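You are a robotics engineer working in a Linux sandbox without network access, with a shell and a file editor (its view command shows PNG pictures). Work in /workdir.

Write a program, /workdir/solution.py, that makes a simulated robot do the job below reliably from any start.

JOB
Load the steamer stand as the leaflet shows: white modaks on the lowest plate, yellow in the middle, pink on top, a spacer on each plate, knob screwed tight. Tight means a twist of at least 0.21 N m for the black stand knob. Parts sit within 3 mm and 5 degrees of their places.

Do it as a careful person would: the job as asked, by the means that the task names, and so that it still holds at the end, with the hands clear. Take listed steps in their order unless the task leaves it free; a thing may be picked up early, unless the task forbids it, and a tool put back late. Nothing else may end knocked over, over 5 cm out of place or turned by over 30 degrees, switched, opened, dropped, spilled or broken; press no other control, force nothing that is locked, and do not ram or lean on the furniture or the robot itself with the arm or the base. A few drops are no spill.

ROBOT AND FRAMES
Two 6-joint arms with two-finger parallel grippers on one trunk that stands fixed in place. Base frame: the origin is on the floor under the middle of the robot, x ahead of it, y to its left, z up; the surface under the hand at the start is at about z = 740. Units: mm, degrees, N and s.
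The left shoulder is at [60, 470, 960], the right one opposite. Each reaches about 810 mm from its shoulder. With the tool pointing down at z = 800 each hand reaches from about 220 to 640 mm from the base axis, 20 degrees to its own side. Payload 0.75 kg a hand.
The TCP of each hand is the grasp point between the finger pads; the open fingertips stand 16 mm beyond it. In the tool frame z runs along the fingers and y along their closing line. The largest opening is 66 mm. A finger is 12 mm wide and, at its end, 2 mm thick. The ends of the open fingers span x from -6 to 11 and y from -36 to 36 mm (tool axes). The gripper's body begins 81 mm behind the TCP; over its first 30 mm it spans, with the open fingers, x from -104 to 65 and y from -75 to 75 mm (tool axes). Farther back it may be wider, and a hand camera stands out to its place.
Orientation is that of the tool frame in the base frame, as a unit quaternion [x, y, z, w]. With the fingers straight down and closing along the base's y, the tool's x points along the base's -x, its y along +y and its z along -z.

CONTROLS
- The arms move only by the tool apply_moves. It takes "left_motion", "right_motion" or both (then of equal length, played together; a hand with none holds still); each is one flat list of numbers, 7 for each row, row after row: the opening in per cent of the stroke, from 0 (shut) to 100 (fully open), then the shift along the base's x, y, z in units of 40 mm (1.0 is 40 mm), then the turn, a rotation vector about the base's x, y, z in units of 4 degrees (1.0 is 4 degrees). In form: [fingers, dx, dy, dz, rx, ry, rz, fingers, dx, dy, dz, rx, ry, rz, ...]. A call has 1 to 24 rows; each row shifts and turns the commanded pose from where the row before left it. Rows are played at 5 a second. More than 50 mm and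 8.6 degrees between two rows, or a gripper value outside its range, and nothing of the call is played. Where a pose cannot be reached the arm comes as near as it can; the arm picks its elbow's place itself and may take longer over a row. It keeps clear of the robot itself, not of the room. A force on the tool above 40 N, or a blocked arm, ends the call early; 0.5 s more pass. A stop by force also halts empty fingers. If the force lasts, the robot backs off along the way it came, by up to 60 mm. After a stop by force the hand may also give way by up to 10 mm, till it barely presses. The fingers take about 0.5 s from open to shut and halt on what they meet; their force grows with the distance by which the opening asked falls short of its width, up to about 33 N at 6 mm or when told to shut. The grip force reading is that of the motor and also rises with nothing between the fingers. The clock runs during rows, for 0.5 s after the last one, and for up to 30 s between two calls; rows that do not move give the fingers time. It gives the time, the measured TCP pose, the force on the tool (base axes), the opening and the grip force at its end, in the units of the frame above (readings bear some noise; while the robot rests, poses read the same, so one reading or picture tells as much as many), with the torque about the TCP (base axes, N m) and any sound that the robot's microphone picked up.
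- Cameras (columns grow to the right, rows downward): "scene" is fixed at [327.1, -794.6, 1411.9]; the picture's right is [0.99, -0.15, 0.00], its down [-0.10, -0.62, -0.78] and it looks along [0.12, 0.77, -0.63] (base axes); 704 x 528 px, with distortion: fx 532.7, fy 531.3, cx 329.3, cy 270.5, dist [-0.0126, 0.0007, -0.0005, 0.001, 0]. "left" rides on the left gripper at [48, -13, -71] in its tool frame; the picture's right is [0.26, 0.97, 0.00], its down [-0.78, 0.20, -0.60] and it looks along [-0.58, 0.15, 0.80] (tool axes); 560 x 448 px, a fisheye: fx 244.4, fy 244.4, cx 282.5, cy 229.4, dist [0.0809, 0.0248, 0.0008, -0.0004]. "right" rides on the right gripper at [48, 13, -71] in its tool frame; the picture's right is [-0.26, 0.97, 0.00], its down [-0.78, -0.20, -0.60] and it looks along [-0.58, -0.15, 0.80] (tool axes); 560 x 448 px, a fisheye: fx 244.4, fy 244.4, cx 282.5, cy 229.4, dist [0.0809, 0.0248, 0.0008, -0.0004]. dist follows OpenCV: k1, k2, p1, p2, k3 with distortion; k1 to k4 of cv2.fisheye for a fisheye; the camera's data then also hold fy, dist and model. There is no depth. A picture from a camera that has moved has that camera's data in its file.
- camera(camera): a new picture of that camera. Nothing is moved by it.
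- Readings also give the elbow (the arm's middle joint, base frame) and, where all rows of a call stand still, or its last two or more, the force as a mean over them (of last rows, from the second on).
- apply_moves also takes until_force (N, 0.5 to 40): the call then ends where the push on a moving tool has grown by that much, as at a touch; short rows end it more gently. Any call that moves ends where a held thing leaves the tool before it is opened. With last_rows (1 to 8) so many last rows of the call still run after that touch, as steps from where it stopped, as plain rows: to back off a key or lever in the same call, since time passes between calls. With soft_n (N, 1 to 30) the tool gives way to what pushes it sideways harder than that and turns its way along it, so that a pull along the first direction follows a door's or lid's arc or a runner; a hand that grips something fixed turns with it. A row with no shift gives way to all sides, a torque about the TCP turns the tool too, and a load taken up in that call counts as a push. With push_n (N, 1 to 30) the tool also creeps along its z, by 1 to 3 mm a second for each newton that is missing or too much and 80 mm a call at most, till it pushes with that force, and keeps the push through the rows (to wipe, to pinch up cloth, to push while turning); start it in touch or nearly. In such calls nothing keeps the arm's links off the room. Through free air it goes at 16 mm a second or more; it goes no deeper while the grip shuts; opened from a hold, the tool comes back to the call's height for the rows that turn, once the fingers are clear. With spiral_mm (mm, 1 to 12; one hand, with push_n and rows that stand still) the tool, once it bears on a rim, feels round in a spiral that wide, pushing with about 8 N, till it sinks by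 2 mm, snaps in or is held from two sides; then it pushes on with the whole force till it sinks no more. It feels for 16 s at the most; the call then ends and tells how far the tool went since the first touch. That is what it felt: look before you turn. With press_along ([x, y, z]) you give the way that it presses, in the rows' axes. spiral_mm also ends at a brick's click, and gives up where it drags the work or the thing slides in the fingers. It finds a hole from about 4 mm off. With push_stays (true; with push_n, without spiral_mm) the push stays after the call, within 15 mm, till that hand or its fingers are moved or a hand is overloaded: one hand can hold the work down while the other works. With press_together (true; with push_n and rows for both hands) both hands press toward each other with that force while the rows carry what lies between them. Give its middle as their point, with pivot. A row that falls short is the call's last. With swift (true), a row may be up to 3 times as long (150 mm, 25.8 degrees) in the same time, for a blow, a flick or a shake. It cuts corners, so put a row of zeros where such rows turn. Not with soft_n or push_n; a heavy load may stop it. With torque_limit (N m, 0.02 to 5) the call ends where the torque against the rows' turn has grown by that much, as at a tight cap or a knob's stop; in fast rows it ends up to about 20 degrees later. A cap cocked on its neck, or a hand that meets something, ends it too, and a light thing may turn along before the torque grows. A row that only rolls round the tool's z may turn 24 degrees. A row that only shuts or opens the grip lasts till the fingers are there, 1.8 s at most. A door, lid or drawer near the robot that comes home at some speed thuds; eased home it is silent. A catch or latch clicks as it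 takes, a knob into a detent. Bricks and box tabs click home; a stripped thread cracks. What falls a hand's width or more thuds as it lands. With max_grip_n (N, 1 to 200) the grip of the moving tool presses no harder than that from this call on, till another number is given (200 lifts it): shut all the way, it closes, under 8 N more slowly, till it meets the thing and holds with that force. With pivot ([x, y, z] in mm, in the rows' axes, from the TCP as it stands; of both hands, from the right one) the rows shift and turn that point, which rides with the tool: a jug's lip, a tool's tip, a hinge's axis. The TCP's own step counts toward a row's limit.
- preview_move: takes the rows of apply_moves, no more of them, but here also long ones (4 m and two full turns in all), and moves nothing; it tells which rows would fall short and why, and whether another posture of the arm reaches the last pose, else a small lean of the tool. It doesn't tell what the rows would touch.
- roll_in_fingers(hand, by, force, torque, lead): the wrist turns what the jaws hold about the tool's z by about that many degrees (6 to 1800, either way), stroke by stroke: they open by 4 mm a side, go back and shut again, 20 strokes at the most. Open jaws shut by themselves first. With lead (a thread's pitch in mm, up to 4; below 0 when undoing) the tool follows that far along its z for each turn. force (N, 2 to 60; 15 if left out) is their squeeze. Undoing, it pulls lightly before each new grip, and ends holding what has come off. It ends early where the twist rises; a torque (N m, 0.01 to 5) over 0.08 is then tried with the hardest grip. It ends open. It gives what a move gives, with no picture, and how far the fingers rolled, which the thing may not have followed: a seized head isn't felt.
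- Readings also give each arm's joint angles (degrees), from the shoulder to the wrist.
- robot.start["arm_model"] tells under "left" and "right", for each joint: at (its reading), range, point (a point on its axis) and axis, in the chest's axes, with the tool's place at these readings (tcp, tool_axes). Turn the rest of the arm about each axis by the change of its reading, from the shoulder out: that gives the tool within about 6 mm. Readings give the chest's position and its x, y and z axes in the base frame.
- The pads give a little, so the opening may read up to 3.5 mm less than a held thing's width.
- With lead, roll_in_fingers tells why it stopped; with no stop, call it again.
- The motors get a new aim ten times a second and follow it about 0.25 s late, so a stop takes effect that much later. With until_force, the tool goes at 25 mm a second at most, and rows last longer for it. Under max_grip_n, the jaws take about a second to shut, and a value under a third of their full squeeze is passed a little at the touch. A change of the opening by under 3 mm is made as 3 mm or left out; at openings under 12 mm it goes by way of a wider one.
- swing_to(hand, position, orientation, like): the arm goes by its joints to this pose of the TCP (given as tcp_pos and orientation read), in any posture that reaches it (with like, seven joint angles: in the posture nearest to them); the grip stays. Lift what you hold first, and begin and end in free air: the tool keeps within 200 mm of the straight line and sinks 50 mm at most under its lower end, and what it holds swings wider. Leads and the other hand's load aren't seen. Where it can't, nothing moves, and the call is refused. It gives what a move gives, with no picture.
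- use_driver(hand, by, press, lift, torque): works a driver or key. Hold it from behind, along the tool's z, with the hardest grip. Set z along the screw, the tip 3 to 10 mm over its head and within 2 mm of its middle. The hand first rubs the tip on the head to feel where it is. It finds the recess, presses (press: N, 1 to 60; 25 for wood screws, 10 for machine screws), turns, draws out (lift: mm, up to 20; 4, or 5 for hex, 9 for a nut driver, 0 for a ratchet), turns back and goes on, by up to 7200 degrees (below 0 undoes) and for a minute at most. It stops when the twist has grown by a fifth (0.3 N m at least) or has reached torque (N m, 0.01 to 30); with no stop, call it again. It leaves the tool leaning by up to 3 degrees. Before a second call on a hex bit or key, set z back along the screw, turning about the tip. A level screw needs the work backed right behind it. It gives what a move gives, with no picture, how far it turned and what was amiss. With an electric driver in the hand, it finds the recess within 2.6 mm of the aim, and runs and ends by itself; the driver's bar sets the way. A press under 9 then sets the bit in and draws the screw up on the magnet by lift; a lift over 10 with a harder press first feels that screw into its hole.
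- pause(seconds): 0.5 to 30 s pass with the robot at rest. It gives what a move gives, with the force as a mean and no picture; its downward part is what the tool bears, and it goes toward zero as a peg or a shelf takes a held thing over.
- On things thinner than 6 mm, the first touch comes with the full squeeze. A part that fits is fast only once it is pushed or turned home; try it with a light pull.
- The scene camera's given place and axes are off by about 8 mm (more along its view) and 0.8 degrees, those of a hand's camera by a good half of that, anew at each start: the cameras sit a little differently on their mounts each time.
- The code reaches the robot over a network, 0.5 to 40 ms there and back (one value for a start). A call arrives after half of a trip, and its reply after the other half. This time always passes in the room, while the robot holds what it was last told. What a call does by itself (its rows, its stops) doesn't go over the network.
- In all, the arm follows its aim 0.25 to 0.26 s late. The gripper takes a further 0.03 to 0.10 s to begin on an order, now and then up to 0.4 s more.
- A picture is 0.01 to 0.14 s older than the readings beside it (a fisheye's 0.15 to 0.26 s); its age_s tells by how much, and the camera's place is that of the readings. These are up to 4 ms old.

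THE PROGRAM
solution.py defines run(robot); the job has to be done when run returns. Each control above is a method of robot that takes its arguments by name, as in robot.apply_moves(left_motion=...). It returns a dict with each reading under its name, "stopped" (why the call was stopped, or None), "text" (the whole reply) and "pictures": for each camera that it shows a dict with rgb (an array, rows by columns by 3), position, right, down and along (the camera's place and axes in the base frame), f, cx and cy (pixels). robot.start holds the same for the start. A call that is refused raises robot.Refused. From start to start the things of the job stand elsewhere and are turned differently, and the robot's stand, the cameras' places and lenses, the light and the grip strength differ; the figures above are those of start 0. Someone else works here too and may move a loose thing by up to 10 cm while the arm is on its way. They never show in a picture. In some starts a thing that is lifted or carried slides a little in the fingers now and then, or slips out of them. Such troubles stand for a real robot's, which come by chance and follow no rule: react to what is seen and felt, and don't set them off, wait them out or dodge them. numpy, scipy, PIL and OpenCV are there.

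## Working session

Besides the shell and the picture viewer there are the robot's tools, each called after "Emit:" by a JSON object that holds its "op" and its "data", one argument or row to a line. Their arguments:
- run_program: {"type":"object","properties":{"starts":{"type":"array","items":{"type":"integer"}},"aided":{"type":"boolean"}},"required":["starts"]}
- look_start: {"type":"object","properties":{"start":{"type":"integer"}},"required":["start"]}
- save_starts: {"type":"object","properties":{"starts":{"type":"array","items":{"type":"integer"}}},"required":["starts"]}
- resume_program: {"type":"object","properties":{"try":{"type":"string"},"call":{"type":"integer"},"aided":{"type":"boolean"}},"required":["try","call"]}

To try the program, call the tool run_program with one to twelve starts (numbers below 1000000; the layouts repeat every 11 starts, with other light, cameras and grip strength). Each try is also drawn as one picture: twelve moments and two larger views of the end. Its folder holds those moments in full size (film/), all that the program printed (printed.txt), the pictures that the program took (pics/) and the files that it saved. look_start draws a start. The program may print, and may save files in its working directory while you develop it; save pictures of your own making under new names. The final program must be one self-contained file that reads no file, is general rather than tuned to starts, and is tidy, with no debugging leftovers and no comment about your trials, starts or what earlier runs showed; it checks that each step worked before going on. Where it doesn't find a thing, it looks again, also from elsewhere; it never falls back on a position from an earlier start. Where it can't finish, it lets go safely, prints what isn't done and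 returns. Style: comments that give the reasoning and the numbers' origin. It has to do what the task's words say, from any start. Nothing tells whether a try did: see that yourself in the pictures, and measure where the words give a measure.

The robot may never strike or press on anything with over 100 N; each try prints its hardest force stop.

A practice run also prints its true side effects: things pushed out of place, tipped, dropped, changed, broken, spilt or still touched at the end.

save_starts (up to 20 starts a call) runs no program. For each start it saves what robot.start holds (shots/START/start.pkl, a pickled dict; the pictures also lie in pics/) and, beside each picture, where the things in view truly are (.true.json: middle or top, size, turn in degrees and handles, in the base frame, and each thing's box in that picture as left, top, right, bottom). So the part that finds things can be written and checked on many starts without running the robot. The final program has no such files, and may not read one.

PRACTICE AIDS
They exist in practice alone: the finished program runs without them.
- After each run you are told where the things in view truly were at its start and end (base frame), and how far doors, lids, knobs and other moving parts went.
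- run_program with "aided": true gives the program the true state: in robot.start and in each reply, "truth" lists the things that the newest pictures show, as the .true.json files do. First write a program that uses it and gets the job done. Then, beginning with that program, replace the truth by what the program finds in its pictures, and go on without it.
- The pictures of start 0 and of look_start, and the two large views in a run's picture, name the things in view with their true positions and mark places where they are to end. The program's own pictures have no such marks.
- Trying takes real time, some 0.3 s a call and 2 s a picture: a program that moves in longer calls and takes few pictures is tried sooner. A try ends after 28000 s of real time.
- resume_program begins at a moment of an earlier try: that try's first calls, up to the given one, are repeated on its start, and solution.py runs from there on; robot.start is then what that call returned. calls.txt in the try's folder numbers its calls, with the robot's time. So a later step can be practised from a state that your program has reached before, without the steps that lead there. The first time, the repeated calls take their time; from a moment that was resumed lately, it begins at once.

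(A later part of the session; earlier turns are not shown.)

```bash
cd /workdir && cat src/c_view.py
```

```text
# ------------------------------------------------------------------ pictures

def blur(image, sigma):
    return cv2.GaussianBlur(image, (0, 0), sigma)


def ramp(x, nought, one):
    return np.clip((x - nought) / (one - nought), 0, 1)


def tints(rgb):
    """log(R/G) and log(B/G), which light and shade leave alone."""
    return (np.log((rgb[..., k] + 4) / (rgb[..., 1] + 4)) for k in (0, 2))


def white_balance(rgb):
    """The gains that rid a camera of its colour cast, from a picture of the blue table."""
    red, blue = tints(blur(rgb.astype(np.float32), 1.5))
    table = (blue - red > .1) & (rgb[..., 2] > 60)
    if table.mean() < .02:
        return np.ones(3)
    return np.exp([-.17 - np.median(red[table]), 0, .11 - np.median(blue[table])])


def sample(image, uv):
    return map_coordinates(image, [uv[..., 1], uv[..., 0]], order=1, mode='nearest')


def pixels(image, uv):
    """Like sample, for a grid of places and any number of channels."""
    return cv2.remap(image, uv.astype(np.float32), None, cv2.INTER_LINEAR, borderMode=cv2.BORDER_REPLICATE)


def peak_offset(before, peak, after):
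    """Where between three samples the parabola through them has its top."""
    return np.clip(.5 * (before - after) / np.minimum(before - 2 * peak + after, -1e-9), -.5, .5)


class View:
    """A fisheye picture of a hand camera, with the joint readings at which it was taken."""

    def __init__(self, picture, build, q, opening):
        self.build, self.q, self.opening = build, q, opening
        self.rgb = (picture['rgb'] * build.balance).astype(np.float32)
        self.gray = self.rgb.mean(2)
        self.focal = np.array([picture['f'], picture['fy']])
        self.centre = np.array([picture['cx'], picture['cy']])
        self.dist = np.array(picture['dist'])
        self.place()

    def place(self):
        self.p, self.R = self.build.camera(self.q)[:2]

    def colours(self):
        """For each colour a map from 0 to 1. They go by the tints, which are for the table -.17 and
        .11, leaf -.4 and -1, white and steel 0 and -.12, yellow .25 and -1.4, pink .65 and .2, brass
        .15 and -.8."""
        rgb = blur(self.rgb, .7)
        red, blue = tints(rgb)
        table = ramp(blue - red, 0, .2) * ramp(rgb[..., 2], 30, 50)
        light = rgb.max(2) / float(np.median(np.r_[rgb[..., 2][table > .9], np.full(3000, 140)]))
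        brass = ramp(red, -.2, .03) * ramp(blue, -.2, -.55)
        return {'table': table,
                'leaf': ramp(red, -.1, -.3) * ramp(blue, -.25, -.7),
                'white': (ramp(red, -.3, -.06) * ramp(red, .45, .2) * ramp(red - blue, -.15, .08)
                          * ramp(blue, -.85, -.5) * ramp(light, .4, .6)),
                'yellow': ramp(red, -.25, .15) * ramp(blue, -.4, -1),
                'pink': ramp(red, .1, .5) * ramp(blue, -.7, -.3),
                'brass': brass,
                'black': ramp(light, .85, .5) * ramp(blue, -.55, -.25) * (1 - table * ramp(light, .3, .55))}

    def ground(self, kind):
        """What a loose part stands on: the table, or for a modak the tray's leaf as well."""
        return self.colours['table'] + (kind in MODAKS) * self.colours['leaf']

    def project(self, X):
        X = (X - self.p) @ self.R
        r = np.hypot(X[..., 0], X[..., 1]) + 1e-9
        angle = np.arctan2(r, X[..., 2])
        radius = angle * np.polyval([*self.dist[::-1], 1], np.minimum(angle, 1.6) ** 2)
        return X[..., :2] * (radius / r)[..., None] * self.focal + self.centre

    def edge(self, points, along, out):
        """Pixels of points on an edge, and the edge's normals in the picture on the side of out."""
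        uv = self.project(points)
        normal = unit((self.project(points + .1 * along) - uv)[:, ::-1] * [1, -1])
        return uv, normal * np.sign(((self.project(points + .1 * out) - uv) * normal).sum(1))[:, None]

    def shows(self, points):
        """Whether points lie in the lens's circle and are not behind a finger."""
        uv, (p, R), eye = self.project(points), self.build.tool(self.q), self.build.lens()[0]
        rays = (points - p) @ R - eye
        steps = np.minimum(np.arange(16, 125, 2.), norm(rays)[..., None] - 2)
        x, y, z = np.moveaxis(eye + unit(rays)[..., None, :] * steps[..., None], -1, 0)
        y, back = np.abs(y) - self.opening / 2, 16 - z
        wedge = (back > -1) & (y < 4 + .42 * back) & (x > -3.5 - .35 * back) & (x < 10 + .17 * back)
        knuckle = (y < 28) & (np.hypot(x - 11.5, back - 70) < 17.5)
        hidden = ((wedge | knuckle) & (y > .1 * back - .7) | (back > 95) & (x < 22)).any(-1)
        return (~hidden & np.all((uv > 4) & (uv < np.array(self.gray.shape[::-1]) - 5), -1)
                & (norm((uv - self.centre) / self.focal) < 1.12))

    def warp(self, image, points):
        return cv2.remap(image, self.project(points).astype(np.float32), None, cv2.INTER_LINEAR)

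    def plan(self, image, xs, ys, z):
        """The image as seen from straight above, if all in it lay at height z."""
        return self.warp(image, np.stack([*np.meshgrid(xs, ys), np.full((len(ys), len(xs)), z)], -1))


def find_edges(cue, uv, outward, reach):
    """Looks along each normal for the steepest fall of the cue, or in a colour picture for the
    steepest change; gives the places and the falls."""
    s = np.arange(-reach - 1.5, reach + 1.6, .5)
    profile = pixels(cue, uv[:, None] + outward[:, None] * s[:, None])
    fall = profile[:, :-4] - profile[:, 4:]
    fall = norm(fall) if fall.ndim == 3 else fall
    i, k = np.arange(len(uv)), 1 + (fall[:, 1:-1] * (1 - .3 * (s[3:-3] / reach) ** 2)).argmax(1)
    offset = s[k + 2] + .5 * peak_offset(fall[i, k - 1], fall[i, k], fall[i, k + 1])
    is_peak = (fall[i, k] >= fall[i, k - 1]) & (fall[i, k] >= fall[i, k + 1])
    return uv + outward * offset[:, None], fall[i, k] * is_peak


def peaks(score, least, width):
    """Row and column of each local top of a map, the highest first."""
    found = np.argwhere((score > least) & (score == cv2.dilate(score, np.ones((width, width)))))
    return found[np.argsort(-score[tuple(found.T)])]


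class Fit:
    """A thing's pose as one view shows it, kept in the camera's frame. good tells which of the
    matches agree with it."""

    def __init__(self, view, p, R, covariance, good):
        self.view, self.good, self.doubt = view, good, 1.
        self.local_p, self.local_R = (p - view.p) @ view.R, view.R.T @ R
        axes = np.kron(np.eye(2), view.R)
        self.covariance = axes.T @ covariance @ axes

    def pose(self):
        self.view.place()
        return self.view.p + self.view.R @ self.local_p, self.view.R @ self.local_R

    def in_tool(self):
        lens_p, lens_R = self.view.build.lens()
        return lens_p + lens_R @ self.local_p, lens_R @ self.local_R

    def scatter(self):
        """The pose's covariance in the room's axes."""
        axes = np.kron(np.eye(2), self.view.R)
        return axes @ self.covariance @ axes.T


def spread(*deviations, axes=np.eye(3)):
    """The covariance of a pose: mm along and degrees about the given axes."""
    axes = np.kron(np.eye(2), axes)
    return axes @ np.diag(np.square(deviations, dtype=float)) @ axes.T


def align(view, p, R, prior, match, reaches, swell=1e-3, shift=0.):
    """Shifts and turns a model till it lies on the picture.

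    match(p, R, reach) gives model points, for each a direction in the picture, the pixel where
    it was found and that pixel's uncertainty. prior is the covariance of the given pose. Blur
    may swell or shrink a whole outline by about swell pixels; that is fitted too, lest it pass
    for a change of distance. The search begins at the given pose plus shift.
    """
    p0, R0, prior, grown = p, R, np.linalg.inv(block_diag(prior, swell ** 2)), 0.
    p = p + shift
    for reach in reaches:
        points, direction, found, sigma = match(p, R, reach)
        if len(points) < 8:
            return None
        for _ in range(3):
            arms = points @ R.T
            uv = view.project(p + arms)
            slope = np.column_stack([((view.project(p + arms + .01 * e) - uv) * direction).sum(1) / .01
                                     for e in np.eye(3)])
            J = np.column_stack([slope, np.cross(arms, slope) * DEG, np.ones(len(uv))]) / sigma[:, None]
            gap = ((found - uv) * direction).sum(1) - grown
            weight = 1 / (1 + (gap / np.maximum(1.5 * sigma, reach / 3)) ** 2)
            information = J.T @ (J * weight[:, None]) + prior
            step = np.linalg.solve(information, J.T @ (weight * gap / sigma)
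                                   + prior @ np.r_[p0 - p, rotvec(R0 @ R.T), -grown])
            p, R, grown = p + step[:3], turn(step[3:6]) @ R, grown + step[6]
    return Fit(view, p, R, np.linalg.inv(information)[:6, :6], np.abs(gap) < 2 * sigma)


# ------------------------------------------------------------------- fingers
# Three edges of the finger on the +y side, with the jaws shut, as triangulated from pictures at
# several openings: first point, last point and a direction that leads into the finger.

FINGER_EDGES = np.array([[[8.6, 3.9, 13], [13.5, 13.6, -10], [-1, 0, 0]],
                         [[-2.9, .7, 13], [-11, 3, -10], [.3, 1, 0]],
                         [[0, .45, 16], [6, .45, 16], [0, 1, -.5]]])


def fit_fingers(views):
    """The tool's pose in its own camera. In the mean of several pictures the dark fingers stand
    out against a room that averages to grey."""
    view, gray = views[-1], blur(np.mean([view.gray for view in views], 0), .5)
    share = np.linspace(0, 1, 14)[:, None, None]
    first, last, inward = FINGER_EDGES.transpose(1, 0, 2)
    points, along, inward = (np.vstack([part, part * [1, -1, 1]]) for part in (
        (first + share * (last - first) + [0, view.opening / 2, 0]).reshape(-1, 3),
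        np.tile(unit(last - first), (len(share), 1)), np.tile(inward, (len(share), 1))))

    def match(p, R, reach):
        uv, outward = view.edge(points @ R.T + p, along @ R.T, -inward @ R.T)
        found, fall = find_edges(-gray, uv, outward, reach)
        ok = fall > 12
        return points[ok], outward[ok], found[ok], np.full(ok.sum(), .4)

    view.place()
    p, R = view.build.tool(view.q)
    outward = view.edge(points @ R.T + p, along @ R.T, -inward @ R.T)[1]
    shifts = np.array(list(itertools.product(np.arange(-14, 14.1, 1.75), repeat=3)))
    uv = view.project(points @ R.T + p + shifts[:, None])
    contrast = np.minimum(sample(gray, uv + 3 * outward) - sample(gray, uv - 3 * outward), 50).mean(1)
    fit = align(view, p + shifts[contrast.argmax()], R, spread(8, 8, 8, .5, .5, .5), match, (5, 3, 2, 1.5))
    return fit if fit and fit.good.sum() > .6 * len(points) else None


# --------------------------------------------------------------------- parts
# Every part is round about its own z, with its origin in the middle of its underside. Outlines
# are (radius, height) pairs, measured in close pictures; steps are the columns that cover it.

class Kind:
    def __init__(self, name, colour, outline, steps, floor=TABLE, rough=.15):
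        self.name, self.colour, self.steps, self.floor, self.rough = name, colour, steps, floor, rough
        self.radius, self.height = np.max(outline, 0)
        self.middle = UP * self.height / 2
        self.cloud = np.vstack([ring(r, z, 48) for r, z in outline])
        self.underside = np.vstack([ring(r, 0, int(r / 2) + 1) for r in np.arange(self.radius, 0, -12)])


ROD_RADIUS, ROD_TOP, BOSS_TOP, TRAY_FLOOR = 4., TABLE + 200, TABLE + 30, TABLE + 5
MODAK_OUTLINE = [(12.5, 0), (15, 2), (17, 5), (18.4, 9), (18.8, 14), (18.2, 19), (16.5, 23.5), (1.2, 40)]
MODAKS = [Kind(colour + ' modak', colour, MODAK_OUTLINE, [(20, 23), (13, 32), (6, 40)], TRAY_FLOOR, .4)
          for colour in ('white', 'yellow', 'pink')]
PLATE = Kind('plate', 'leaf', [(81, 0), (81, 7), (10.5, 20)], [(81, 8), (11, 20)])
SPACER = Kind('spacer', 'brass', [(11, 0), (11, 31.3), (10.3, 32)], [(11, 32)])
KNOB = Kind('knob', 'black', [(15.5, 1.4), (16.2, 2.4), (16.2, 22.5), (13.5, 26)], [(17, 26)])
STAND = Kind('stand', 'white', [(69.5, 7.5)], [(70, 15), (18, 30), (ROD_RADIUS, 200)])
KINDS = [PLATE, STAND, SPACER, KNOB, *MODAKS]

# That outline is a modak's mean one. Eleven ridges stand out of it, here at every 2 mm of height.
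RIDGE_HEIGHTS = np.arange(3, 39, 2.)
RIDGE_RADII = np.array([18.2, 19.4, 19.9, 20.1, 20.2, 20.2, 20.1, 19.8, 19.2, 18.3, 17.1, 15.5, 13.6, 11.3, 8.9,
                        6.6, 4.9, 3.4])
RIDGES = np.array([ring(r, z, 11) for r, z in zip(RIDGE_RADII, RIDGE_HEIGHTS)])

# A plate's x runs through one of its four leaf-lined cups; between them lie rows of steam holes.
PLATE_FACE, CUP_RADIUS, CUP_RIM = 4., 21.9, 3.2
CUPS = ring(50., PLATE_FACE, 4)
HOLES = np.array([r * toward(45 + 90 * k + side) + PLATE_FACE * UP for k in range(4)
                  for r, side in ((28, 0), (40, 0), (52, 0), (72, 0), (64, 6.875), (64, -6.875))])


def silhouette(view, kind, p, R, n=64):
    """Points round a part's outline (its own frame), their pixels and outward normals."""
    cloud = kind.cloud
    rays = cloud - (view.p - p) @ R
    ahead = unit(rays.mean(0))
    flat = rays @ np.linalg.svd(ahead[None])[2][1:].T / (rays @ ahead)[:, None]
    loop = cv2.convexHull(flat.astype(np.float32), returnPoints=False)[:, 0]
    loop = np.r_[loop, loop[0]]
    length = np.r_[0, np.cumsum(norm(np.diff(flat[loop], axis=0)))]
    points, onward = (np.column_stack([np.interp((np.arange(n) + shift) / n * length[-1], length, c)
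                                       for c in cloud[loop].T]) for shift in (.5, .7))
    return points, *view.edge(points @ R.T + p, (onward - points) @ R.T, (points - kind.middle) @ R.T)


def trial_shifts(prior, reach, pitch):
    """A grid in the plane in which a thing's place is least known."""
    t = np.linspace(-reach, reach, 2 * int(reach / pitch) + 1)
    return np.array(list(itertools.product(t, t))) @ np.linalg.eigh(prior[:3, :3])[1][:, 1:].T


def rate(fit, kind):
    """Notes on a fit: seen, how much of the outline is in view; free, how much of that has bare
    ground outside; fill, how much inside has the right colour."""
    view, (p, R) = fit.view, fit.pose()
    points, uv, outward = silhouette(view, kind, p, R)
    inner = np.vstack([kind.middle + (points - kind.middle) * k for k in (.4, .8)]) @ R.T + p
    shown, step = view.shows(points @ R.T + p) + 1e-6, 2.5 + 2 * view.focal[0] / norm(p - view.p)
    fit.seen = shown.mean()
    fit.free = np.average(sample(view.ground(kind), uv + outward * step), weights=shown)
    fit.fill = np.average(sample(view.colours[kind.colour], view.project(inner)), weights=view.shows(inner) + 1e-6)


def fit_solid(view, kind, p, R, prior, reach):
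    """Fits a part's outline, which may be reach mm off. It is first tried as a whole all round,
    so that no stray edge catches it. share is how much of it fits."""
    cue, scale = view.colours[kind.colour], view.focal[0] / norm(p + R @ kind.middle - view.p)
    sigma = .45 + kind.rough * scale
    points, _, outward = silhouette(view, kind, p, R)
    shown = view.shows(points @ R.T + p)
    if shown.sum() < 8:
        return None
    shifts = trial_shifts(prior, reach, 1.2 / max(scale, 1))
    uv, step = view.project(points[shown] @ R.T + p + shifts[:, None]), outward[shown] * (1 + sigma)
    inside, outside = (pixels(view.rgb, uv + way * step) for way in (-1, 1))
    own, beyond = (pixels(cue, uv + 1.5 * way * step) for way in (-1, 1))
    contrast = np.minimum(norm(np.log((inside + 10) / (outside + 10))) / .5, 1)
    score = (own * contrast + (own - beyond) / 2).mean(1) - .05 * (norm(shifts) / reach) ** 2

    def match(p, R, reach):
        points, uv, outward = silhouette(view, kind, p, R)
        found, fall = find_edges(view.rgb, uv, outward, reach)
        ok = view.shows(points @ R.T + p) & (fall > 12) & (sample(cue, found - 2.5 * outward) > .4)
        return points[ok], outward[ok], found[ok], np.full(ok.sum(), sigma)

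    fit = align(view, p, R, prior, match, np.array([2.5, 2, 1.5, 1]) + sigma, .3 + sigma / 2, shifts[score.argmax()])
    if fit:
        rate(fit, kind)
        fit.share = fit.good.sum() / max(fit.seen * len(points), 1)
    return fit


def fit_modak(view, kind, p, R, prior, reach, squeeze):
    """Fits a modak's ridges in a close view, to about 0.2 mm. They are first tried at all turns
    and places within reach mm. squeeze is the matrix by which the fingers deform it."""
    scale, shade = view.focal[0] / norm(p + kind.middle - view.p), np.log(blur(view.rgb, .6) + 10)
    points, along = RIDGES.reshape(-1, 3), unit(np.gradient(RIDGES, axis=0)).reshape(-1, 3)

    def ridges(p, R):
        # A ridge shows where the ray to the camera misses the body, whose pleats are a fifth deep.
        A = squeeze @ R
        rays = unit(np.linalg.solve(A, view.p - p) - points)[:, None] * np.arange(1.5, 36, 1.5)[:, None]
        x, y, z = np.moveaxis(points[:, None] + rays, -1, 0)
        body = np.interp(z, RIDGE_HEIGHTS, RIDGE_RADII, 0, 0) * (1 - .2 * np.abs(np.sin(5.5 * np.arctan2(y, x))))
        ok = (np.hypot(x, y) > body).all(1) & view.shows(points @ A.T + p)
        return points[ok] @ A.T @ R, *view.edge(points[ok] @ A.T + p, along[ok] @ A.T, UP + np.cross(UP, points[ok]))

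    shifts, trials = trial_shifts(prior, reach, .6), []
    for turned in (R @ rz(360 / 11 * k / 12) for k in range(12)):
        shown, _, normal = ridges(p, turned)
        if len(shown) < 25:
            return None
        uv, step = view.project(shown @ turned.T + p + shifts[:, None]), normal * max(1, scale / 2)
        contrast = np.sqrt(np.minimum(norm(pixels(shade, uv + step) - pixels(shade, uv - step)), .5))
        own = np.maximum(*(pixels(view.colours[kind.colour], uv + 1.5 * way * step) for way in (-1, 1)))
        score = (contrast * (.5 + own / 2)).mean(1)
        trials.append((score.max(), turned, shifts[score.argmax()]))
    _, turned, shift = max(trials, key=lambda trial: trial[0])

    def match(p, R, reach):
        shown, uv, normal = ridges(p, R)
        found, fall = find_edges(shade, uv, normal, reach)
        ok = fall > .04
        return shown[ok], normal[ok], found[ok], np.hypot(.25 + .08 * scale, .04 / fall[ok])

    fit = align(view, p, turned, prior, match, (2.5, 2, 1.5, 1.5), shift=shift)
    if fit:
        rate(fit, kind)
        fit.share = fit.good.sum() / max(len(ridges(*fit.pose())[0]), 1)
    return fit


def spots(view, kind, around, radius, pitch=2.5):
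    """Places where a patch of the part's colour and size stands free."""
    size, z = kind.radius + kind.height / 5, kind.floor + kind.height / 2
    t = np.arange(-int(size / pitch) - 5, int(size / pitch) + 6) * pitch
    r = np.hypot(t, t[:, None])
    disc, rim = r < .9 * kind.radius, (r > size + 2) & (r < size + 12)
    xs, ys = (np.arange(c - radius - t[-1], c + radius + t[-1], pitch) for c in around[:2])
    score = cv2.filter2D(view.plan(view.colours[kind.colour], xs, ys, z), -1,
                         (disc / disc.sum() - rim / rim.sum()).astype(np.float32))
    places = [np.array([xs[i], ys[j], kind.floor]) for j, i in peaks(score, .4, len(t) // 2)]
    return [p for p in places if norm(p[:2] - around[:2]) < radius and view.shows(p + kind.middle)]


def plate_candidates(view, around, radius, heights, pitch=4.):
    """Places where four green spots stand round a bare middle: the fourth harmonic of the green
    on a ring finds them at any turn, and its phase is that turn."""
    X, Y = np.meshgrid(*[np.arange(-92, 93, pitch)] * 2)
    r, a = np.hypot(X, Y), np.arctan2(Y, X)
    cups = norm(np.stack([X, Y], -1)[:, :, None] - CUPS[:, :2]).min(-1) < CUP_RADIUS
    band, bare = (r > 30) & (r < 70), (r < 24) | (r > 78) & (r < 92)
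    wave = band * np.exp(4j * a) / np.sum(cups * band * np.cos(4 * a))
    xs, ys = (np.arange(c - radius - 92, c + radius + 93, pitch) for c in around[:2])
    found, best = [], []
    for z in heights:
        plan = view.plan(view.colours['leaf'], xs, ys, z + PLATE_FACE + CUP_RIM)
        real, imaginary, stray = (cv2.filter2D(plan, -1, kernel.astype(np.float32))
                                  for kernel in (wave.real, wave.imag, bare / bare.sum()))
        score = np.hypot(real, imaginary) - 2 * stray
        found += [(score[j, i], np.array([xs[i], ys[j], z]), rz(bearing([real[j, i], imaginary[j, i]]) / 4))
                  for j, i in peaks(score, .4, 21)]
    for _, p, R in sorted(found, key=lambda item: -item[0]):
        if norm(p[:2] - around[:2]) < radius and all(
                norm(unit(p - view.p) - unit(other - view.p)) * norm(p - view.p) > 40 for other, _ in best):
            best.append((p, R))
    return best


def find_holes(view, p, R, reach):
    """Each hole is sought in a patch of the plate's own plane, where it is a dark 3 mm spot from
    any side, up to reach pixels or half as many mm off. Gives the holes found, their pixels and
    the uncertainty of these."""
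    t = np.arange(-7, 7.1, .5)
    patch = np.stack([*np.meshgrid(t, t), np.zeros((len(t), len(t)))], -1)
    holes = HOLES[view.shows(HOLES @ R.T + p)]
    if not len(holes):
        return []
    uv = view.project((holes[:, None, None] + patch) @ R.T + p)
    gray = cv2.remap(view.gray, uv.reshape(-1, len(t), 2).astype(np.float32), None,
                     cv2.INTER_CUBIC).reshape(uv.shape[:3])
    fine, wide = (np.exp(-.5 * ((t[:, None] - t) / sigma) ** 2) for sigma in (1., 2.2))
    fine, wide = (G @ gray @ G.T / np.outer(G.sum(1), G.sum(1)) for G in (fine, wide))
    darks, mid, found = (wide - fine) / (wide + 10), len(t) // 2, []
    for hole, dark, shade, at in zip(holes, darks, gray, uv):
        near = (norm(at - at[mid, mid]) < reach + .5) & (norm(patch) < 4) | (norm(patch) < reach / 2)
        j, i = np.unravel_index(np.where(near, dark, -1).argmax(), dark.shape)
        around = shade[np.abs(norm(patch - patch[j, i]) - 3.2) < .3]
        if (dark[j, i] >= max(.012, dark[j - 1:j + 2, i - 1:i + 2].max())
                and around.min() > min(.6 * around.max(), 1.25 * shade[j, i]) > 20):
            shift = .5 * np.array([peak_offset(*dark[j, i - 1:i + 2]), peak_offset(*dark[j - 1:j + 2, i]), 0])
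            size = norm(at[mid, mid + 1] - at[mid, mid]) + norm(at[mid + 1, mid] - at[mid, mid])
            found.append((hole, view.project(R @ (hole + patch[j, i] + shift) + p),
                          np.hypot(.12 + .004 / dark[j, i], .1 * size)))
    return found


def fit_plate(view, p, R, prior, reach=10., by_cups=True):
    """The cups' outlines, which may be reach pixels off, bring the model close; the holes, found
    to 0.2 px, make it exact. holes counts those that fit. In a flat view the steel rings mirror
    the leaves and mislead; from a good guess the holes alone then do better."""
    green, radial = view.colours['leaf'], np.tile(ring(1, 0, 36), (4, 1))
    rims, holes = np.repeat(CUPS, 36, 0) + CUP_RIM * UP + CUP_RADIUS * radial, []

    def match(p, R, reach):
        uv, outward = view.edge(rims @ R.T + p, np.cross(UP, radial) @ R.T, radial @ R.T)
        found, fall = find_edges(green, uv, outward, reach)
        ok = (view.shows(rims @ R.T + p) & (fall > .15) & (sample(green, found - 2 * outward) > .5)
              & (sample(view.gray, found + 2.5 * outward) > 40) & (by_cups or reach < 4))
        holes[:] = find_holes(view, p, R, reach) if reach < 4 or not by_cups else []
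        blurred = .4 + .4 * view.focal[0] / norm(rims[ok] @ R.T + p - view.p)
        points = [rims[ok]] + [[hole, hole] for hole, _, _ in holes]
        direction = [outward[ok]] + [np.eye(2)] * len(holes)
        found = [found[ok]] + [[spot, spot] for _, spot, _ in holes]
        sigma = [blurred * (1 if len(holes) < 5 else 5)] + [[s, s] for _, _, s in holes]
        return np.vstack(points), np.vstack(direction), np.vstack(found), np.concatenate(sigma)

    fit = align(view, p, R, prior, match, (reach, max(reach * .6, 4), max(reach * .3, 4), 3.5, 2.5, 2, 1.5))
    if fit:
        fit.holes = fit.good[len(fit.good) - 2 * len(holes):].reshape(-1, 2).all(1).sum()
    return fit


def seek_plate(view, p, R, reach=30):
    """The pose within reach mm and degrees at which a plate's holes lie on the darkest spots.
    This finds a plate again whose cups are covered."""
    t = np.arange(-reach - 75, reach + 75.1, .5)
    gray = view.plan(view.gray, p[0] + t, p[1] + t, p[2] + PLATE_FACE)
    fine, wide = blur(gray, 2), blur(gray, 4.4)
    dark, n, trials = np.clip((wide - fine) / (wide + 10), 0, .03), 4 * reach + 1, []
    for swing in range(-reach, reach + 1):
        score = sum(dark[j:j + n, i:i + n] for i, j in np.rint(2 * (HOLES @ R.T @ rz(-swing) + 75)[:, :2]).astype(int))
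        trials.append((score.max(), swing, *np.unravel_index(score.argmax(), score.shape)))
    _, swing, j, i = max(trials)
    return p + [i / 2 - reach, j / 2 - reach, 0], rz(swing) @ R


def detect(view, kind, radius=400.):
    """Fits of all parts of a kind that stand free within radius of the place under the camera."""
    if kind is PLATE:
        fits = [fit_plate(view, p, R, spread(20, 20, 2, 1, 1, 10))
                for p, R in plate_candidates(view, view.p, radius, [TABLE])]
        return [fit for fit in fits if fit and fit.holes >= 8]
    fits = [fit_solid(view, kind, p, np.eye(3), spread(10, 10, 1, .1, .1, .1), 14)
            for p in spots(view, kind, view.p, radius)]
    # The least seen, share, free and fill. The tray's rim may border on half of a modak.
    least = (.7, .5, .5, .95) if kind in MODAKS else (.6, .27, .7, .9 if kind is STAND else .65)
    return [fit for fit in fits if fit and np.all(np.array([fit.seen, fit.share, fit.free, fit.fill]) > least)]


def sight_post(view, p, radius, low, high, reach=10., pitch=.2):
    """Shifts p sideways, by up to reach mm, to where the axis of an upright cylinder shows; or
    None. The rod's chrome takes any colour, so it is told by two long edges its width apart."""
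    across = np.cross(UP, unit(at_height(p - view.p, 0)))
    s, width = np.arange(-reach - radius, reach + radius, pitch), round(2 * radius / pitch)
    axis = at_height(p, 0) + np.arange(low, high, .7)[:, None] * UP
    rows = axis[view.shows(axis + (radius + 2) * across) & view.shows(axis - (radius + 2) * across)]
    if len(rows) < 8:
        return None
    strip = cv2.GaussianBlur(view.warp(view.rgb, rows[:, None] + s[:, None] * across), (0, 0), 1.2, sigmaY=3)
    edges = np.sqrt(norm(np.gradient(strip, axis=1))).mean(0) ** 2
    score = np.sqrt(edges[:-width] * edges[width:])
    k = 1 + score[1:-1].argmax()
    if score[k] < 1.3 * score[np.abs(np.arange(len(score)) - k) > 1.5 / pitch].max(initial=0):
        return None
    return p + across * (s[k] + radius + pitch * peak_offset(*score[k - 1:k + 2]))
```

```bash
cd /workdir && cat src/d_survey.py src/e_plan.py src/f_room.py src/h_run.py
```

```text
# --------------------------------------------------------------- calibration

class Mark:
    """A plate at rest on the table: x, y, z and its turn about the vertical."""

    def __init__(self, fit):
        p, R = fit.pose()
        self.x = np.array([p[0], p[1], TABLE, bearing(R[:, 0])])
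        self.guess = self.x.copy()


class Survey:
    """Finds both arms' errors and the places of the plates together, by least squares over all
    sightings so far: a plate at rest has to come out at one place from every view."""

    VIEW_SCATTER = np.diag([.3, .3, .3, .08, .08, .08]) ** 2   # play that no reading shows

    def __init__(self, builds):
        self.builds, self.views, self.marks = builds, {}, []
        self.fingers = {}

    def add(self, fit, within=80.):
        p = fit.pose()[0]
        mark = min(self.marks, key=lambda mark: norm(mark.x[:2] - p[:2]), default=None)
        if mark is None or norm(mark.x[:2] - p[:2]) >= within:
            mark = Mark(fit)
            self.marks.append(mark)
        self.views.setdefault(fit.view, []).append((mark, fit))

    def split_moved(self, view):
        """A plate that does not fit its mark at all has been moved, and gets a new one."""
        for mark, fit in [sighting for sighting in self.views[view] if sighting[1].chi > 40]:
            self.views[view].remove((mark, fit))
            fit.doubt = 1.
            self.add(fit, 0)
            self.solve(3)

    def equations(self, view, sightings, slot, size):
        """The gaps between sightings and marks, their slopes and covariance, for one view."""
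        eye, axes, slope = view.build.camera(view.q)
        both, gaps, J, G, blocks = np.kron(np.eye(2), axes), [], [], [], []
        for mark, fit in sightings:
            arm, seen_R = axes @ fit.local_p, axes @ fit.local_R
            yaw = mark.x[3] + 90 * np.round((bearing(seen_R[:, 0]) - mark.x[3]) / 90)
            carry = np.block([[np.eye(3), -skew(arm) * DEG], [np.zeros((3, 3)), np.eye(3)]])
            row = np.zeros((6, size))
            row[:, slot[view.build]] = carry @ slope
            row[:, slot[mark]] = -np.eye(6)[:, [0, 1, 2, 5]]
            gaps.append(np.r_[eye + arm - mark.x[:3], rotvec(seen_R @ rz(-yaw))])
            blocks.append(both @ fit.covariance @ both.T)
            J.append(row)
            G.append(carry)
        return gaps, J, G, blocks

    def solve(self, rounds=2):
        owners, slot, size = self.builds + self.marks, {}, 0
        for owner in owners:
            slot[owner] = slice(size, size + len(owner.x))
            size += len(owner.x)
        mean, weight = np.zeros(size), np.zeros(size)
        for build in self.builds:
            weight[slot[build]] = build.SPREAD ** -2.
        for mark in self.marks:
            mean[slot[mark]], weight[slot[mark]] = mark.guess, np.array([1e3, 1e3, .3, 1e3]) ** -2
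        for _ in range(rounds):
            x = np.concatenate([owner.x for owner in owners])
            H, g = np.diag(weight), weight * (mean - x)
            for build, fit in self.fingers.items():
                p, R = fit.in_tool()
                J = np.zeros((6, size))
                J[:, slot[build]][:, 11:17] = np.block([[np.eye(3), -skew(p - build.lens()[0]) * DEG],
                                                        [np.zeros((3, 3)), np.eye(3)]])
                WJ = J / np.array([[.3], [.3], [.4], [.5], [.5], [.25]]) ** 2
                H += J.T @ WJ
                g -= WJ.T @ np.r_[p, rotvec(R)]
            for view, sightings in self.views.items():
                gaps, J, G, blocks = self.equations(view, sightings, slot, size)
                C = block_diag(*[block * fit.doubt for block, (_, fit) in zip(blocks, sightings)])
                C += np.vstack(G) @ self.VIEW_SCATTER @ np.vstack(G).T
                WJ = np.linalg.solve(C, np.vstack(J))
                H += np.vstack(J).T @ WJ
                g -= WJ.T @ np.concatenate(gaps)
                view.equations = gaps, J, G, blocks
            step = np.linalg.solve(H, g)
            for owner in owners:
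                owner.x += step[slot[owner]]
            # A sighting that stays far off its mark counts for less in the next round.
            for view, sightings in self.views.items():
                for (_, fit), gap, row, carry, block in zip(sightings, *view.equations):
                    left = gap + row @ step
                    fit.chi = left @ np.linalg.solve(block + carry @ self.VIEW_SCATTER @ carry.T, left) / len(left)
                    fit.doubt = max(1., fit.chi / 3) ** 2


# ------------------------------------------------------------------ planning
# Obstacles are upright columns (x, y, radius, top); the hand is a cloud of points.

def box_points(x, y, z, pitch=12.):
    """Points on the faces of a box, given by its three spans."""
    axes = [np.linspace(low, high, int(np.ceil((high - low) / pitch)) + 1) for low, high in (x, y, z)]
    grid = np.stack(np.meshgrid(*axes), -1).reshape(-1, 3)
    return grid[np.any((grid == grid.min(0)) | (grid == grid.max(0)), 1)]


def finger_points():
    """The finger on the +y side with the jaws shut: a wedge that widens and thickens from its tip."""
    points = []
    for back in (0, 5, 10, 16, 23, 31, 40, 50, 60, 70, 82, 94):
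        across = np.linspace(max(-2.5 - .35 * back, -30), 9 + .22 * back, 2 + back // 14)
        points += [(x, y, 16 - back) for x in across
                   for y in np.linspace(.1 * back, min(2.5 + .42 * back, 27), 2 + back // 40)]
    return np.array(points)


def hand_points(side):
    """Rail, motor, wrist, the housing on the -x side and the fisheye on its stalk (tool frame)."""
    right = np.vstack([box_points((-21, 21), (-76, 76), (-105, -80)),
                       *(ring(31, z, 16) for z in range(-93, -147, -13)),
                       box_points((-33, 33), (-33, 33), (-230, -146), 22),
                       box_points((-106, -32), (-22, 22), (-146, -101), 15),
                       box_points((43, 66), (0, 26), (-100, -77)),
                       box_points((20, 40), (7, 19), (-106, -88)),
                       box_points((20, 34), (-12, 7), (-106, -93))])
    return right if side == 'right' else right * [1, -1, 1]


FINGER, HANDS = finger_points(), {side: hand_points(side) for side in SHOULDER}
TRUNK_FRONT, TRUNK_TOP = 215., 855.   # the robot's own base beside the table, with 15 mm to spare


def hand_shape(side, opening, carried=()):
    finger = FINGER + [0, opening / 2, 0]
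    return np.vstack([HANDS[side], finger, finger * [1, -1, 1], np.reshape(carried, (-1, 3))])


def gap(points, columns):
    """The least distance from the points to the columns and the robot's base, up to 40 mm."""
    least = np.maximum(points[:, 0] - TRUNK_FRONT, points[:, 2] - TRUNK_TOP).min()
    columns = np.reshape(columns, (-1, 4))
    low, high, reach = points.min(0), points.max(0), columns[:, 2:3] + 40
    near = columns[np.all((columns[:, :2] + reach > low[:2]) & (columns[:, :2] - reach < high[:2]), 1)
                   & (columns[:, 3] + 40 > low[2])]
    if len(near):
        x, y, z = points[points[:, 2] < near[:, 3].max() + 40].T[:, :, None]
        out, over = np.hypot(x - near[:, 0], y - near[:, 1]) - near[:, 2], z - near[:, 3]
        least = np.where((out > 0) & (over > 0), np.hypot(out, over), np.maximum(out, over)).min(initial=least)
    return min(least, 40.)


def strain(q):
    """How bad a posture is: nought for an easy one, one at the edge of what works. Near full
    stretch friction reads as a large force, a straight wrist cannot be steered, and folded up
    the arm meets its own base."""
    if q is None:
        return np.inf
    excess = [(60 - q[2]) / 24, (q[2] - 130) / 18, (q[1] - 60) / 9.5, (28 - q[4]) / 22, (q[4] - 108) / 14,
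              (abs(q[3]) - 145) / 23, (abs(q[5]) - 145) / 23]
    return max(0, *excess) ** 2


def hardship(arm, p, R, rise, shape, columns):
    """How bad it is to come straight down by rise to a pose: one is the edge of what works, be
    it by strain or by coming within 4 mm of something."""
    cost = max(strain(arm.build.joints(p + z * UP, R)) for z in np.linspace(0, rise, 2 + int(rise / 70)))
    return cost if cost > 1 else cost + (max(0, 16 - gap(shape @ R.T + p, columns)) / 12) ** 2


def route(arm, goal, columns, shape, margin=22.):
    """Joint waypoints to the goal that keep hand and forearm clear: the shortest way through
    places above the start and the goal and through postures with the arm drawn in."""
    def room(q):
        p, R, points, axes = arm.build.chain(q)
        forearm = np.linspace(points[2], points[3], 12)[:, None] + np.outer([-30, 0, 30], axes[1]) - 40 * UP
        cloud = np.vstack([shape @ R.T + p, *forearm])
        return min(gap(cloud, columns), cloud[:, 2].min() - TABLE)

    def lifted(q):
        """Postures above q and to its sides, drawn in toward the shoulder where the arm is too short."""
        p, R = arm.build.tool(q)
        inward = unit(at_height(SHOULDER[arm.side] - p, 0))
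        for z, aside in itertools.product((830, 900, 985, 1030), (0, -45, 45)):
            for back in (0, 25, 50, 90) if z > p[2] + 20 else ():
                above = arm.build.joints(at_height(p, z) + back * inward + aside * np.cross(UP, inward), R)
                if strain(above) < 1.5 and np.abs(above - q).max() < 150:
                    yield above
                    break

    def clear(a, b):
        # Close to its ends the way may be as tight as they are.
        for q in np.linspace(a, b, int(np.abs((b - a) / [1, 1, 1.5, 4, 3, 5]).max()) + 2)[1:]:
            p = arm.build.tool(q)[0]
            if room(q) < min(margin, *(least - 2 + norm(p - end) / 6 for end, least in ends)):
                return False
        return True

    ends = [(arm.build.tool(q)[0], room(q)) for q in (arm.q, goal)]
    drawn_in = [np.r_[swing, bend, q[3:]] for q in (arm.q, goal) for bend in ((0, 90), (-25, 105))
                for swing in (arm.q[0], goal[0], 0)]
    nodes = [goal, arm.q, *lifted(arm.q), *lifted(goal), *drawn_in]
    length = norm((np.array(nodes)[:, None] - nodes) * [8, 8, 6, 2, 3, 1]) + 10
    queue, reached = [(0., 0., [1, 1])], set()
    while queue:
        _, so_far, way = heapq.heappop(queue)
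        if way[-1] in reached or not clear(nodes[way[-2]], nodes[way[-1]]):
            continue
        if way[-1] == 0:
            return [nodes[k] for k in way[1:]]
        reached.add(way[-1])
        for k, more in enumerate(length[way[-1]]):
            heapq.heappush(queue, (so_far + more + length[k, 0], so_far + more, way + [k]))
    if margin > 12:
        return route(arm, goal, columns, shape, margin - 7)
    raise Trouble(f'the {arm.side} arm finds no free way')


# ------------------------------------------------------- what stands where

class Thing:
    def __init__(self, kind, p, R=np.eye(3)):
        self.kind, self.p, self.R = kind, p, R
        self.checked = True   # seen since it was last let go

    def columns(self):
        return [[*self.p[:2], radius, self.p[2] + top] for radius, top in self.kind.steps]


def refit(view, kind, p, R, prior, reach, squeeze=np.eye(3)):
    """A part's pose from a close view, given one that may be reach mm off; or None."""
    if kind is PLATE:
        far = np.clip(reach * view.focal[0] / norm(p - view.p), 6, 16)
        fits = [fit_plate(view, p, R, prior, *way) for way in ((5, False), (min(far, 12), False), (far, True))]
        return max((fit for fit in fits if fit and fit.holes >= 5), key=lambda fit: fit.holes, default=None)
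    fit = (fit_modak(view, kind, p, R, prior, reach, squeeze) if kind in MODAKS
           else fit_solid(view, kind, p, R, prior, reach))
    return fit if fit and fit.seen > .25 and fit.share > .25 and fit.fill > .6 else None


class Room:
    """The two arms and what is known of the things around them."""

    # x, y, heading and tilt of the hand for views from above its half of the table; the first
    # is also where it waits. The right arm's are the mirror image.
    OVERVIEW = [(320, 400, -15, 0), (520, 400, -8, 15), (510, 150, -35, 15), (340, 110, -52, 5)]
    OVERVIEW_HEIGHT = ROD_TOP + 65
    GRID = np.arange(200., 900, 5), np.arange(-700., 700, 5)

    def __init__(self, robot):
        self.robot = robot
        self.left, self.right = self.arms = [Arm(robot, side) for side in SHOULDER]
        self.loose, self.loaded = [], []
        self.bare = 0.   # for each place of the grid, whether the bare table has been seen there
        self.whim, self.dice = 0., np.random.default_rng(0)

    def all(self, kind):
        return [thing for thing in self.loose if thing.kind is kind]

    def columns(self, *without):
        """Till the stand is found, anything may be as high as its rod."""
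        unknown = [] if self.all(STAND) else [[0, 0, 2000, ROD_TOP]]
        return unknown + [column for thing in self.loose + self.loaded if thing not in without
                          for column in thing.columns()]

    def shape(self, arm):
        carried = arm.held.kind.underside @ arm.hold[1].T + arm.hold[0] if arm.held else ()
        return hand_shape(arm.side, arm.opening, carried)

    def go(self, arm, p, R, margin=22.):
        if arm.adrift:
            arm.anchor()
        arm.sweep(route(arm, arm.joints(p, R), self.columns(), self.shape(arm), margin))

    def go_over(self, arm, x, y, heading, tilt):
        mirror = 1 if arm is self.left else -1
        self.go(arm, np.array([x, mirror * y, self.OVERVIEW_HEIGHT]), pointing(mirror * heading, tilt))

    def park(self, arm):
        self.go_over(arm, *self.OVERVIEW[0])

    def overview(self, arm, shift=(0, 0, 0, 0)):
        views = []
        for place in self.OVERVIEW:
            self.go_over(arm, *np.add(place, shift))
            views.append(arm.look())
        return views

    def note(self, view):
        """Brings the map up to date: drops what the view shows to be gone, adds what it shows."""
        view.place()
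        self.bare = np.maximum(self.bare, view.plan(view.colours['table'], *self.GRID, TABLE))
        for thing in list(self.loose):
            inside = thing.p + thing.kind.middle + ring(.6 * thing.kind.radius, 0, 12)
            inside = inside[view.shows(inside)]
            if (len(inside) > 5 and norm((thing.p - view.p)[:2]) < 400
                    and sample(view.ground(thing.kind), view.project(inside)).mean() > .4):
                self.loose.remove(thing)
        stack = [column for thing in self.loaded for column in thing.columns()]
        for kind in KINDS:
            for fit in detect(view, kind):
                p, R = fit.pose()
                clash = [thing for thing in self.loose
                         if norm((thing.p - p)[:2]) < .8 * (thing.kind.radius + kind.radius)]
                if (gap(np.linspace(view.p, p + kind.middle, 40), stack) < 0
                        or any(KINDS.index(thing.kind) < min(KINDS.index(kind), 2) for thing in clash)):
                    continue
                thing = next((thing for thing in clash if thing.kind is kind), Thing(kind, p))
                thing.p, thing.R = at_height(p, kind.floor), rz(bearing(R[:, 0]))
                self.loose = [other for other in self.loose if other not in clash] + [thing]

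    def search(self, arm, shift=(0, 0, 0, 0)):
        for view in self.overview(arm, shift):
            self.note(view)

    def find(self, arm, kind, wanted=1):
        """The loose parts of a kind; if too few are known, it looks from two sets of places."""
        for shift in (0, 0, 0, 0), (-25, 50, 30, 0):
            if len(self.all(kind)) < wanted:
                self.search(arm, shift)
        if not self.all(kind):
            raise Trouble(f'no {kind.name} is in sight')
        return self.all(kind)

    # The readings put a hand centimetres off its true place, so both arms are first calibrated
    # on the plates, whose holes give a full pose in every view.

    def calibrate(self, survey, view):
        view.place()
        known = sum(other.build is view.build for other in survey.views) > 2
        for p, R in plate_candidates(view, view.p, 520, TABLE + np.array([0] if known else [-30, 0, 30])):
            fit = fit_plate(view, p, R, spread(30, 30, 30, 6, 6, 10))
            if fit and fit.holes >= 16:
                survey.add(fit)
        if view in survey.views:
            survey.solve(3)
            survey.split_moved(view)

    def plate_view(self, arm, plate, distance, heading, tilt, roll):
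        """A hand pose that has the plate in view above the fingers, leaning further if need be."""
        lens_p, lens_R = arm.build.lens()
        for more in range(0, 45, 5):
            R = pointing(bearing(plate - SHOULDER[arm.side]) + heading * (1 - more / 50), tilt + more, roll)
            p = plate - (distance + 2 * more) * unit(R @ lens_R @ [0, -.3, 1]) - R @ lens_p
            if strain(arm.build.joints(p, R)) < .8 and gap(self.shape(arm) @ R.T + p, self.columns()) > 35:
                return p, R
        return None

    def survey(self):
        survey, views = Survey([arm.build for arm in self.arms]), []
        for arm in self.arms:
            self.park(arm)
        for arm in self.arms:
            views += self.overview(arm)
            self.park(arm)
            fingers = fit_fingers(views[-4:])
            if fingers:
                survey.fingers[arm.build] = fingers
            for view in views[-4:]:
                self.calibrate(survey, view)
        for view in views:
            self.note(view)
        if not survey.marks:
            raise Trouble('no plate is in sight')
        for arm in self.arms:
            wanted = [(0, 230, 0, 10, 0), (0, 220, 35, 35, 0), (0, 220, -35, 35, 0),
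                      (0, 240, 0, 15, 90), (0, 240, 0, 15, -90), (0, 240, 0, 20, 150)]
            for rank, *wish in wanted + [(1, 200, 0, 30, 0), (2, 200, 0, 30, 0)] * (arm is self.left):
                plates = sorted((plate.p for plate in self.all(PLATE)), key=lambda p: norm(p - SHOULDER[arm.side]))
                pose = rank < len(plates) and self.plate_view(arm, plates[rank], *wish)
                if pose:
                    self.go(arm, *pose, 35)
                    views.append(arm.look())
                    self.calibrate(survey, views[-1])
                    self.note(views[-1])
            self.park(arm)
        self.loose, self.bare = [], 0.
        for view in views:
            self.note(view)
        return survey


def run(robot):
    job = Job(robot)
    steps = list(job.steps())
    for done, (name, step, *arguments) in enumerate(steps):
        try:
            job.attempt(step, *arguments)
        except Trouble as trouble:
            job.give_up()
            print(f'Stopped at {name}: {trouble}.')
            print('Not done:', ', '.join(left[0] for left in steps[done:]))
            return
    print('The stand is loaded and its knob is tight.')
```

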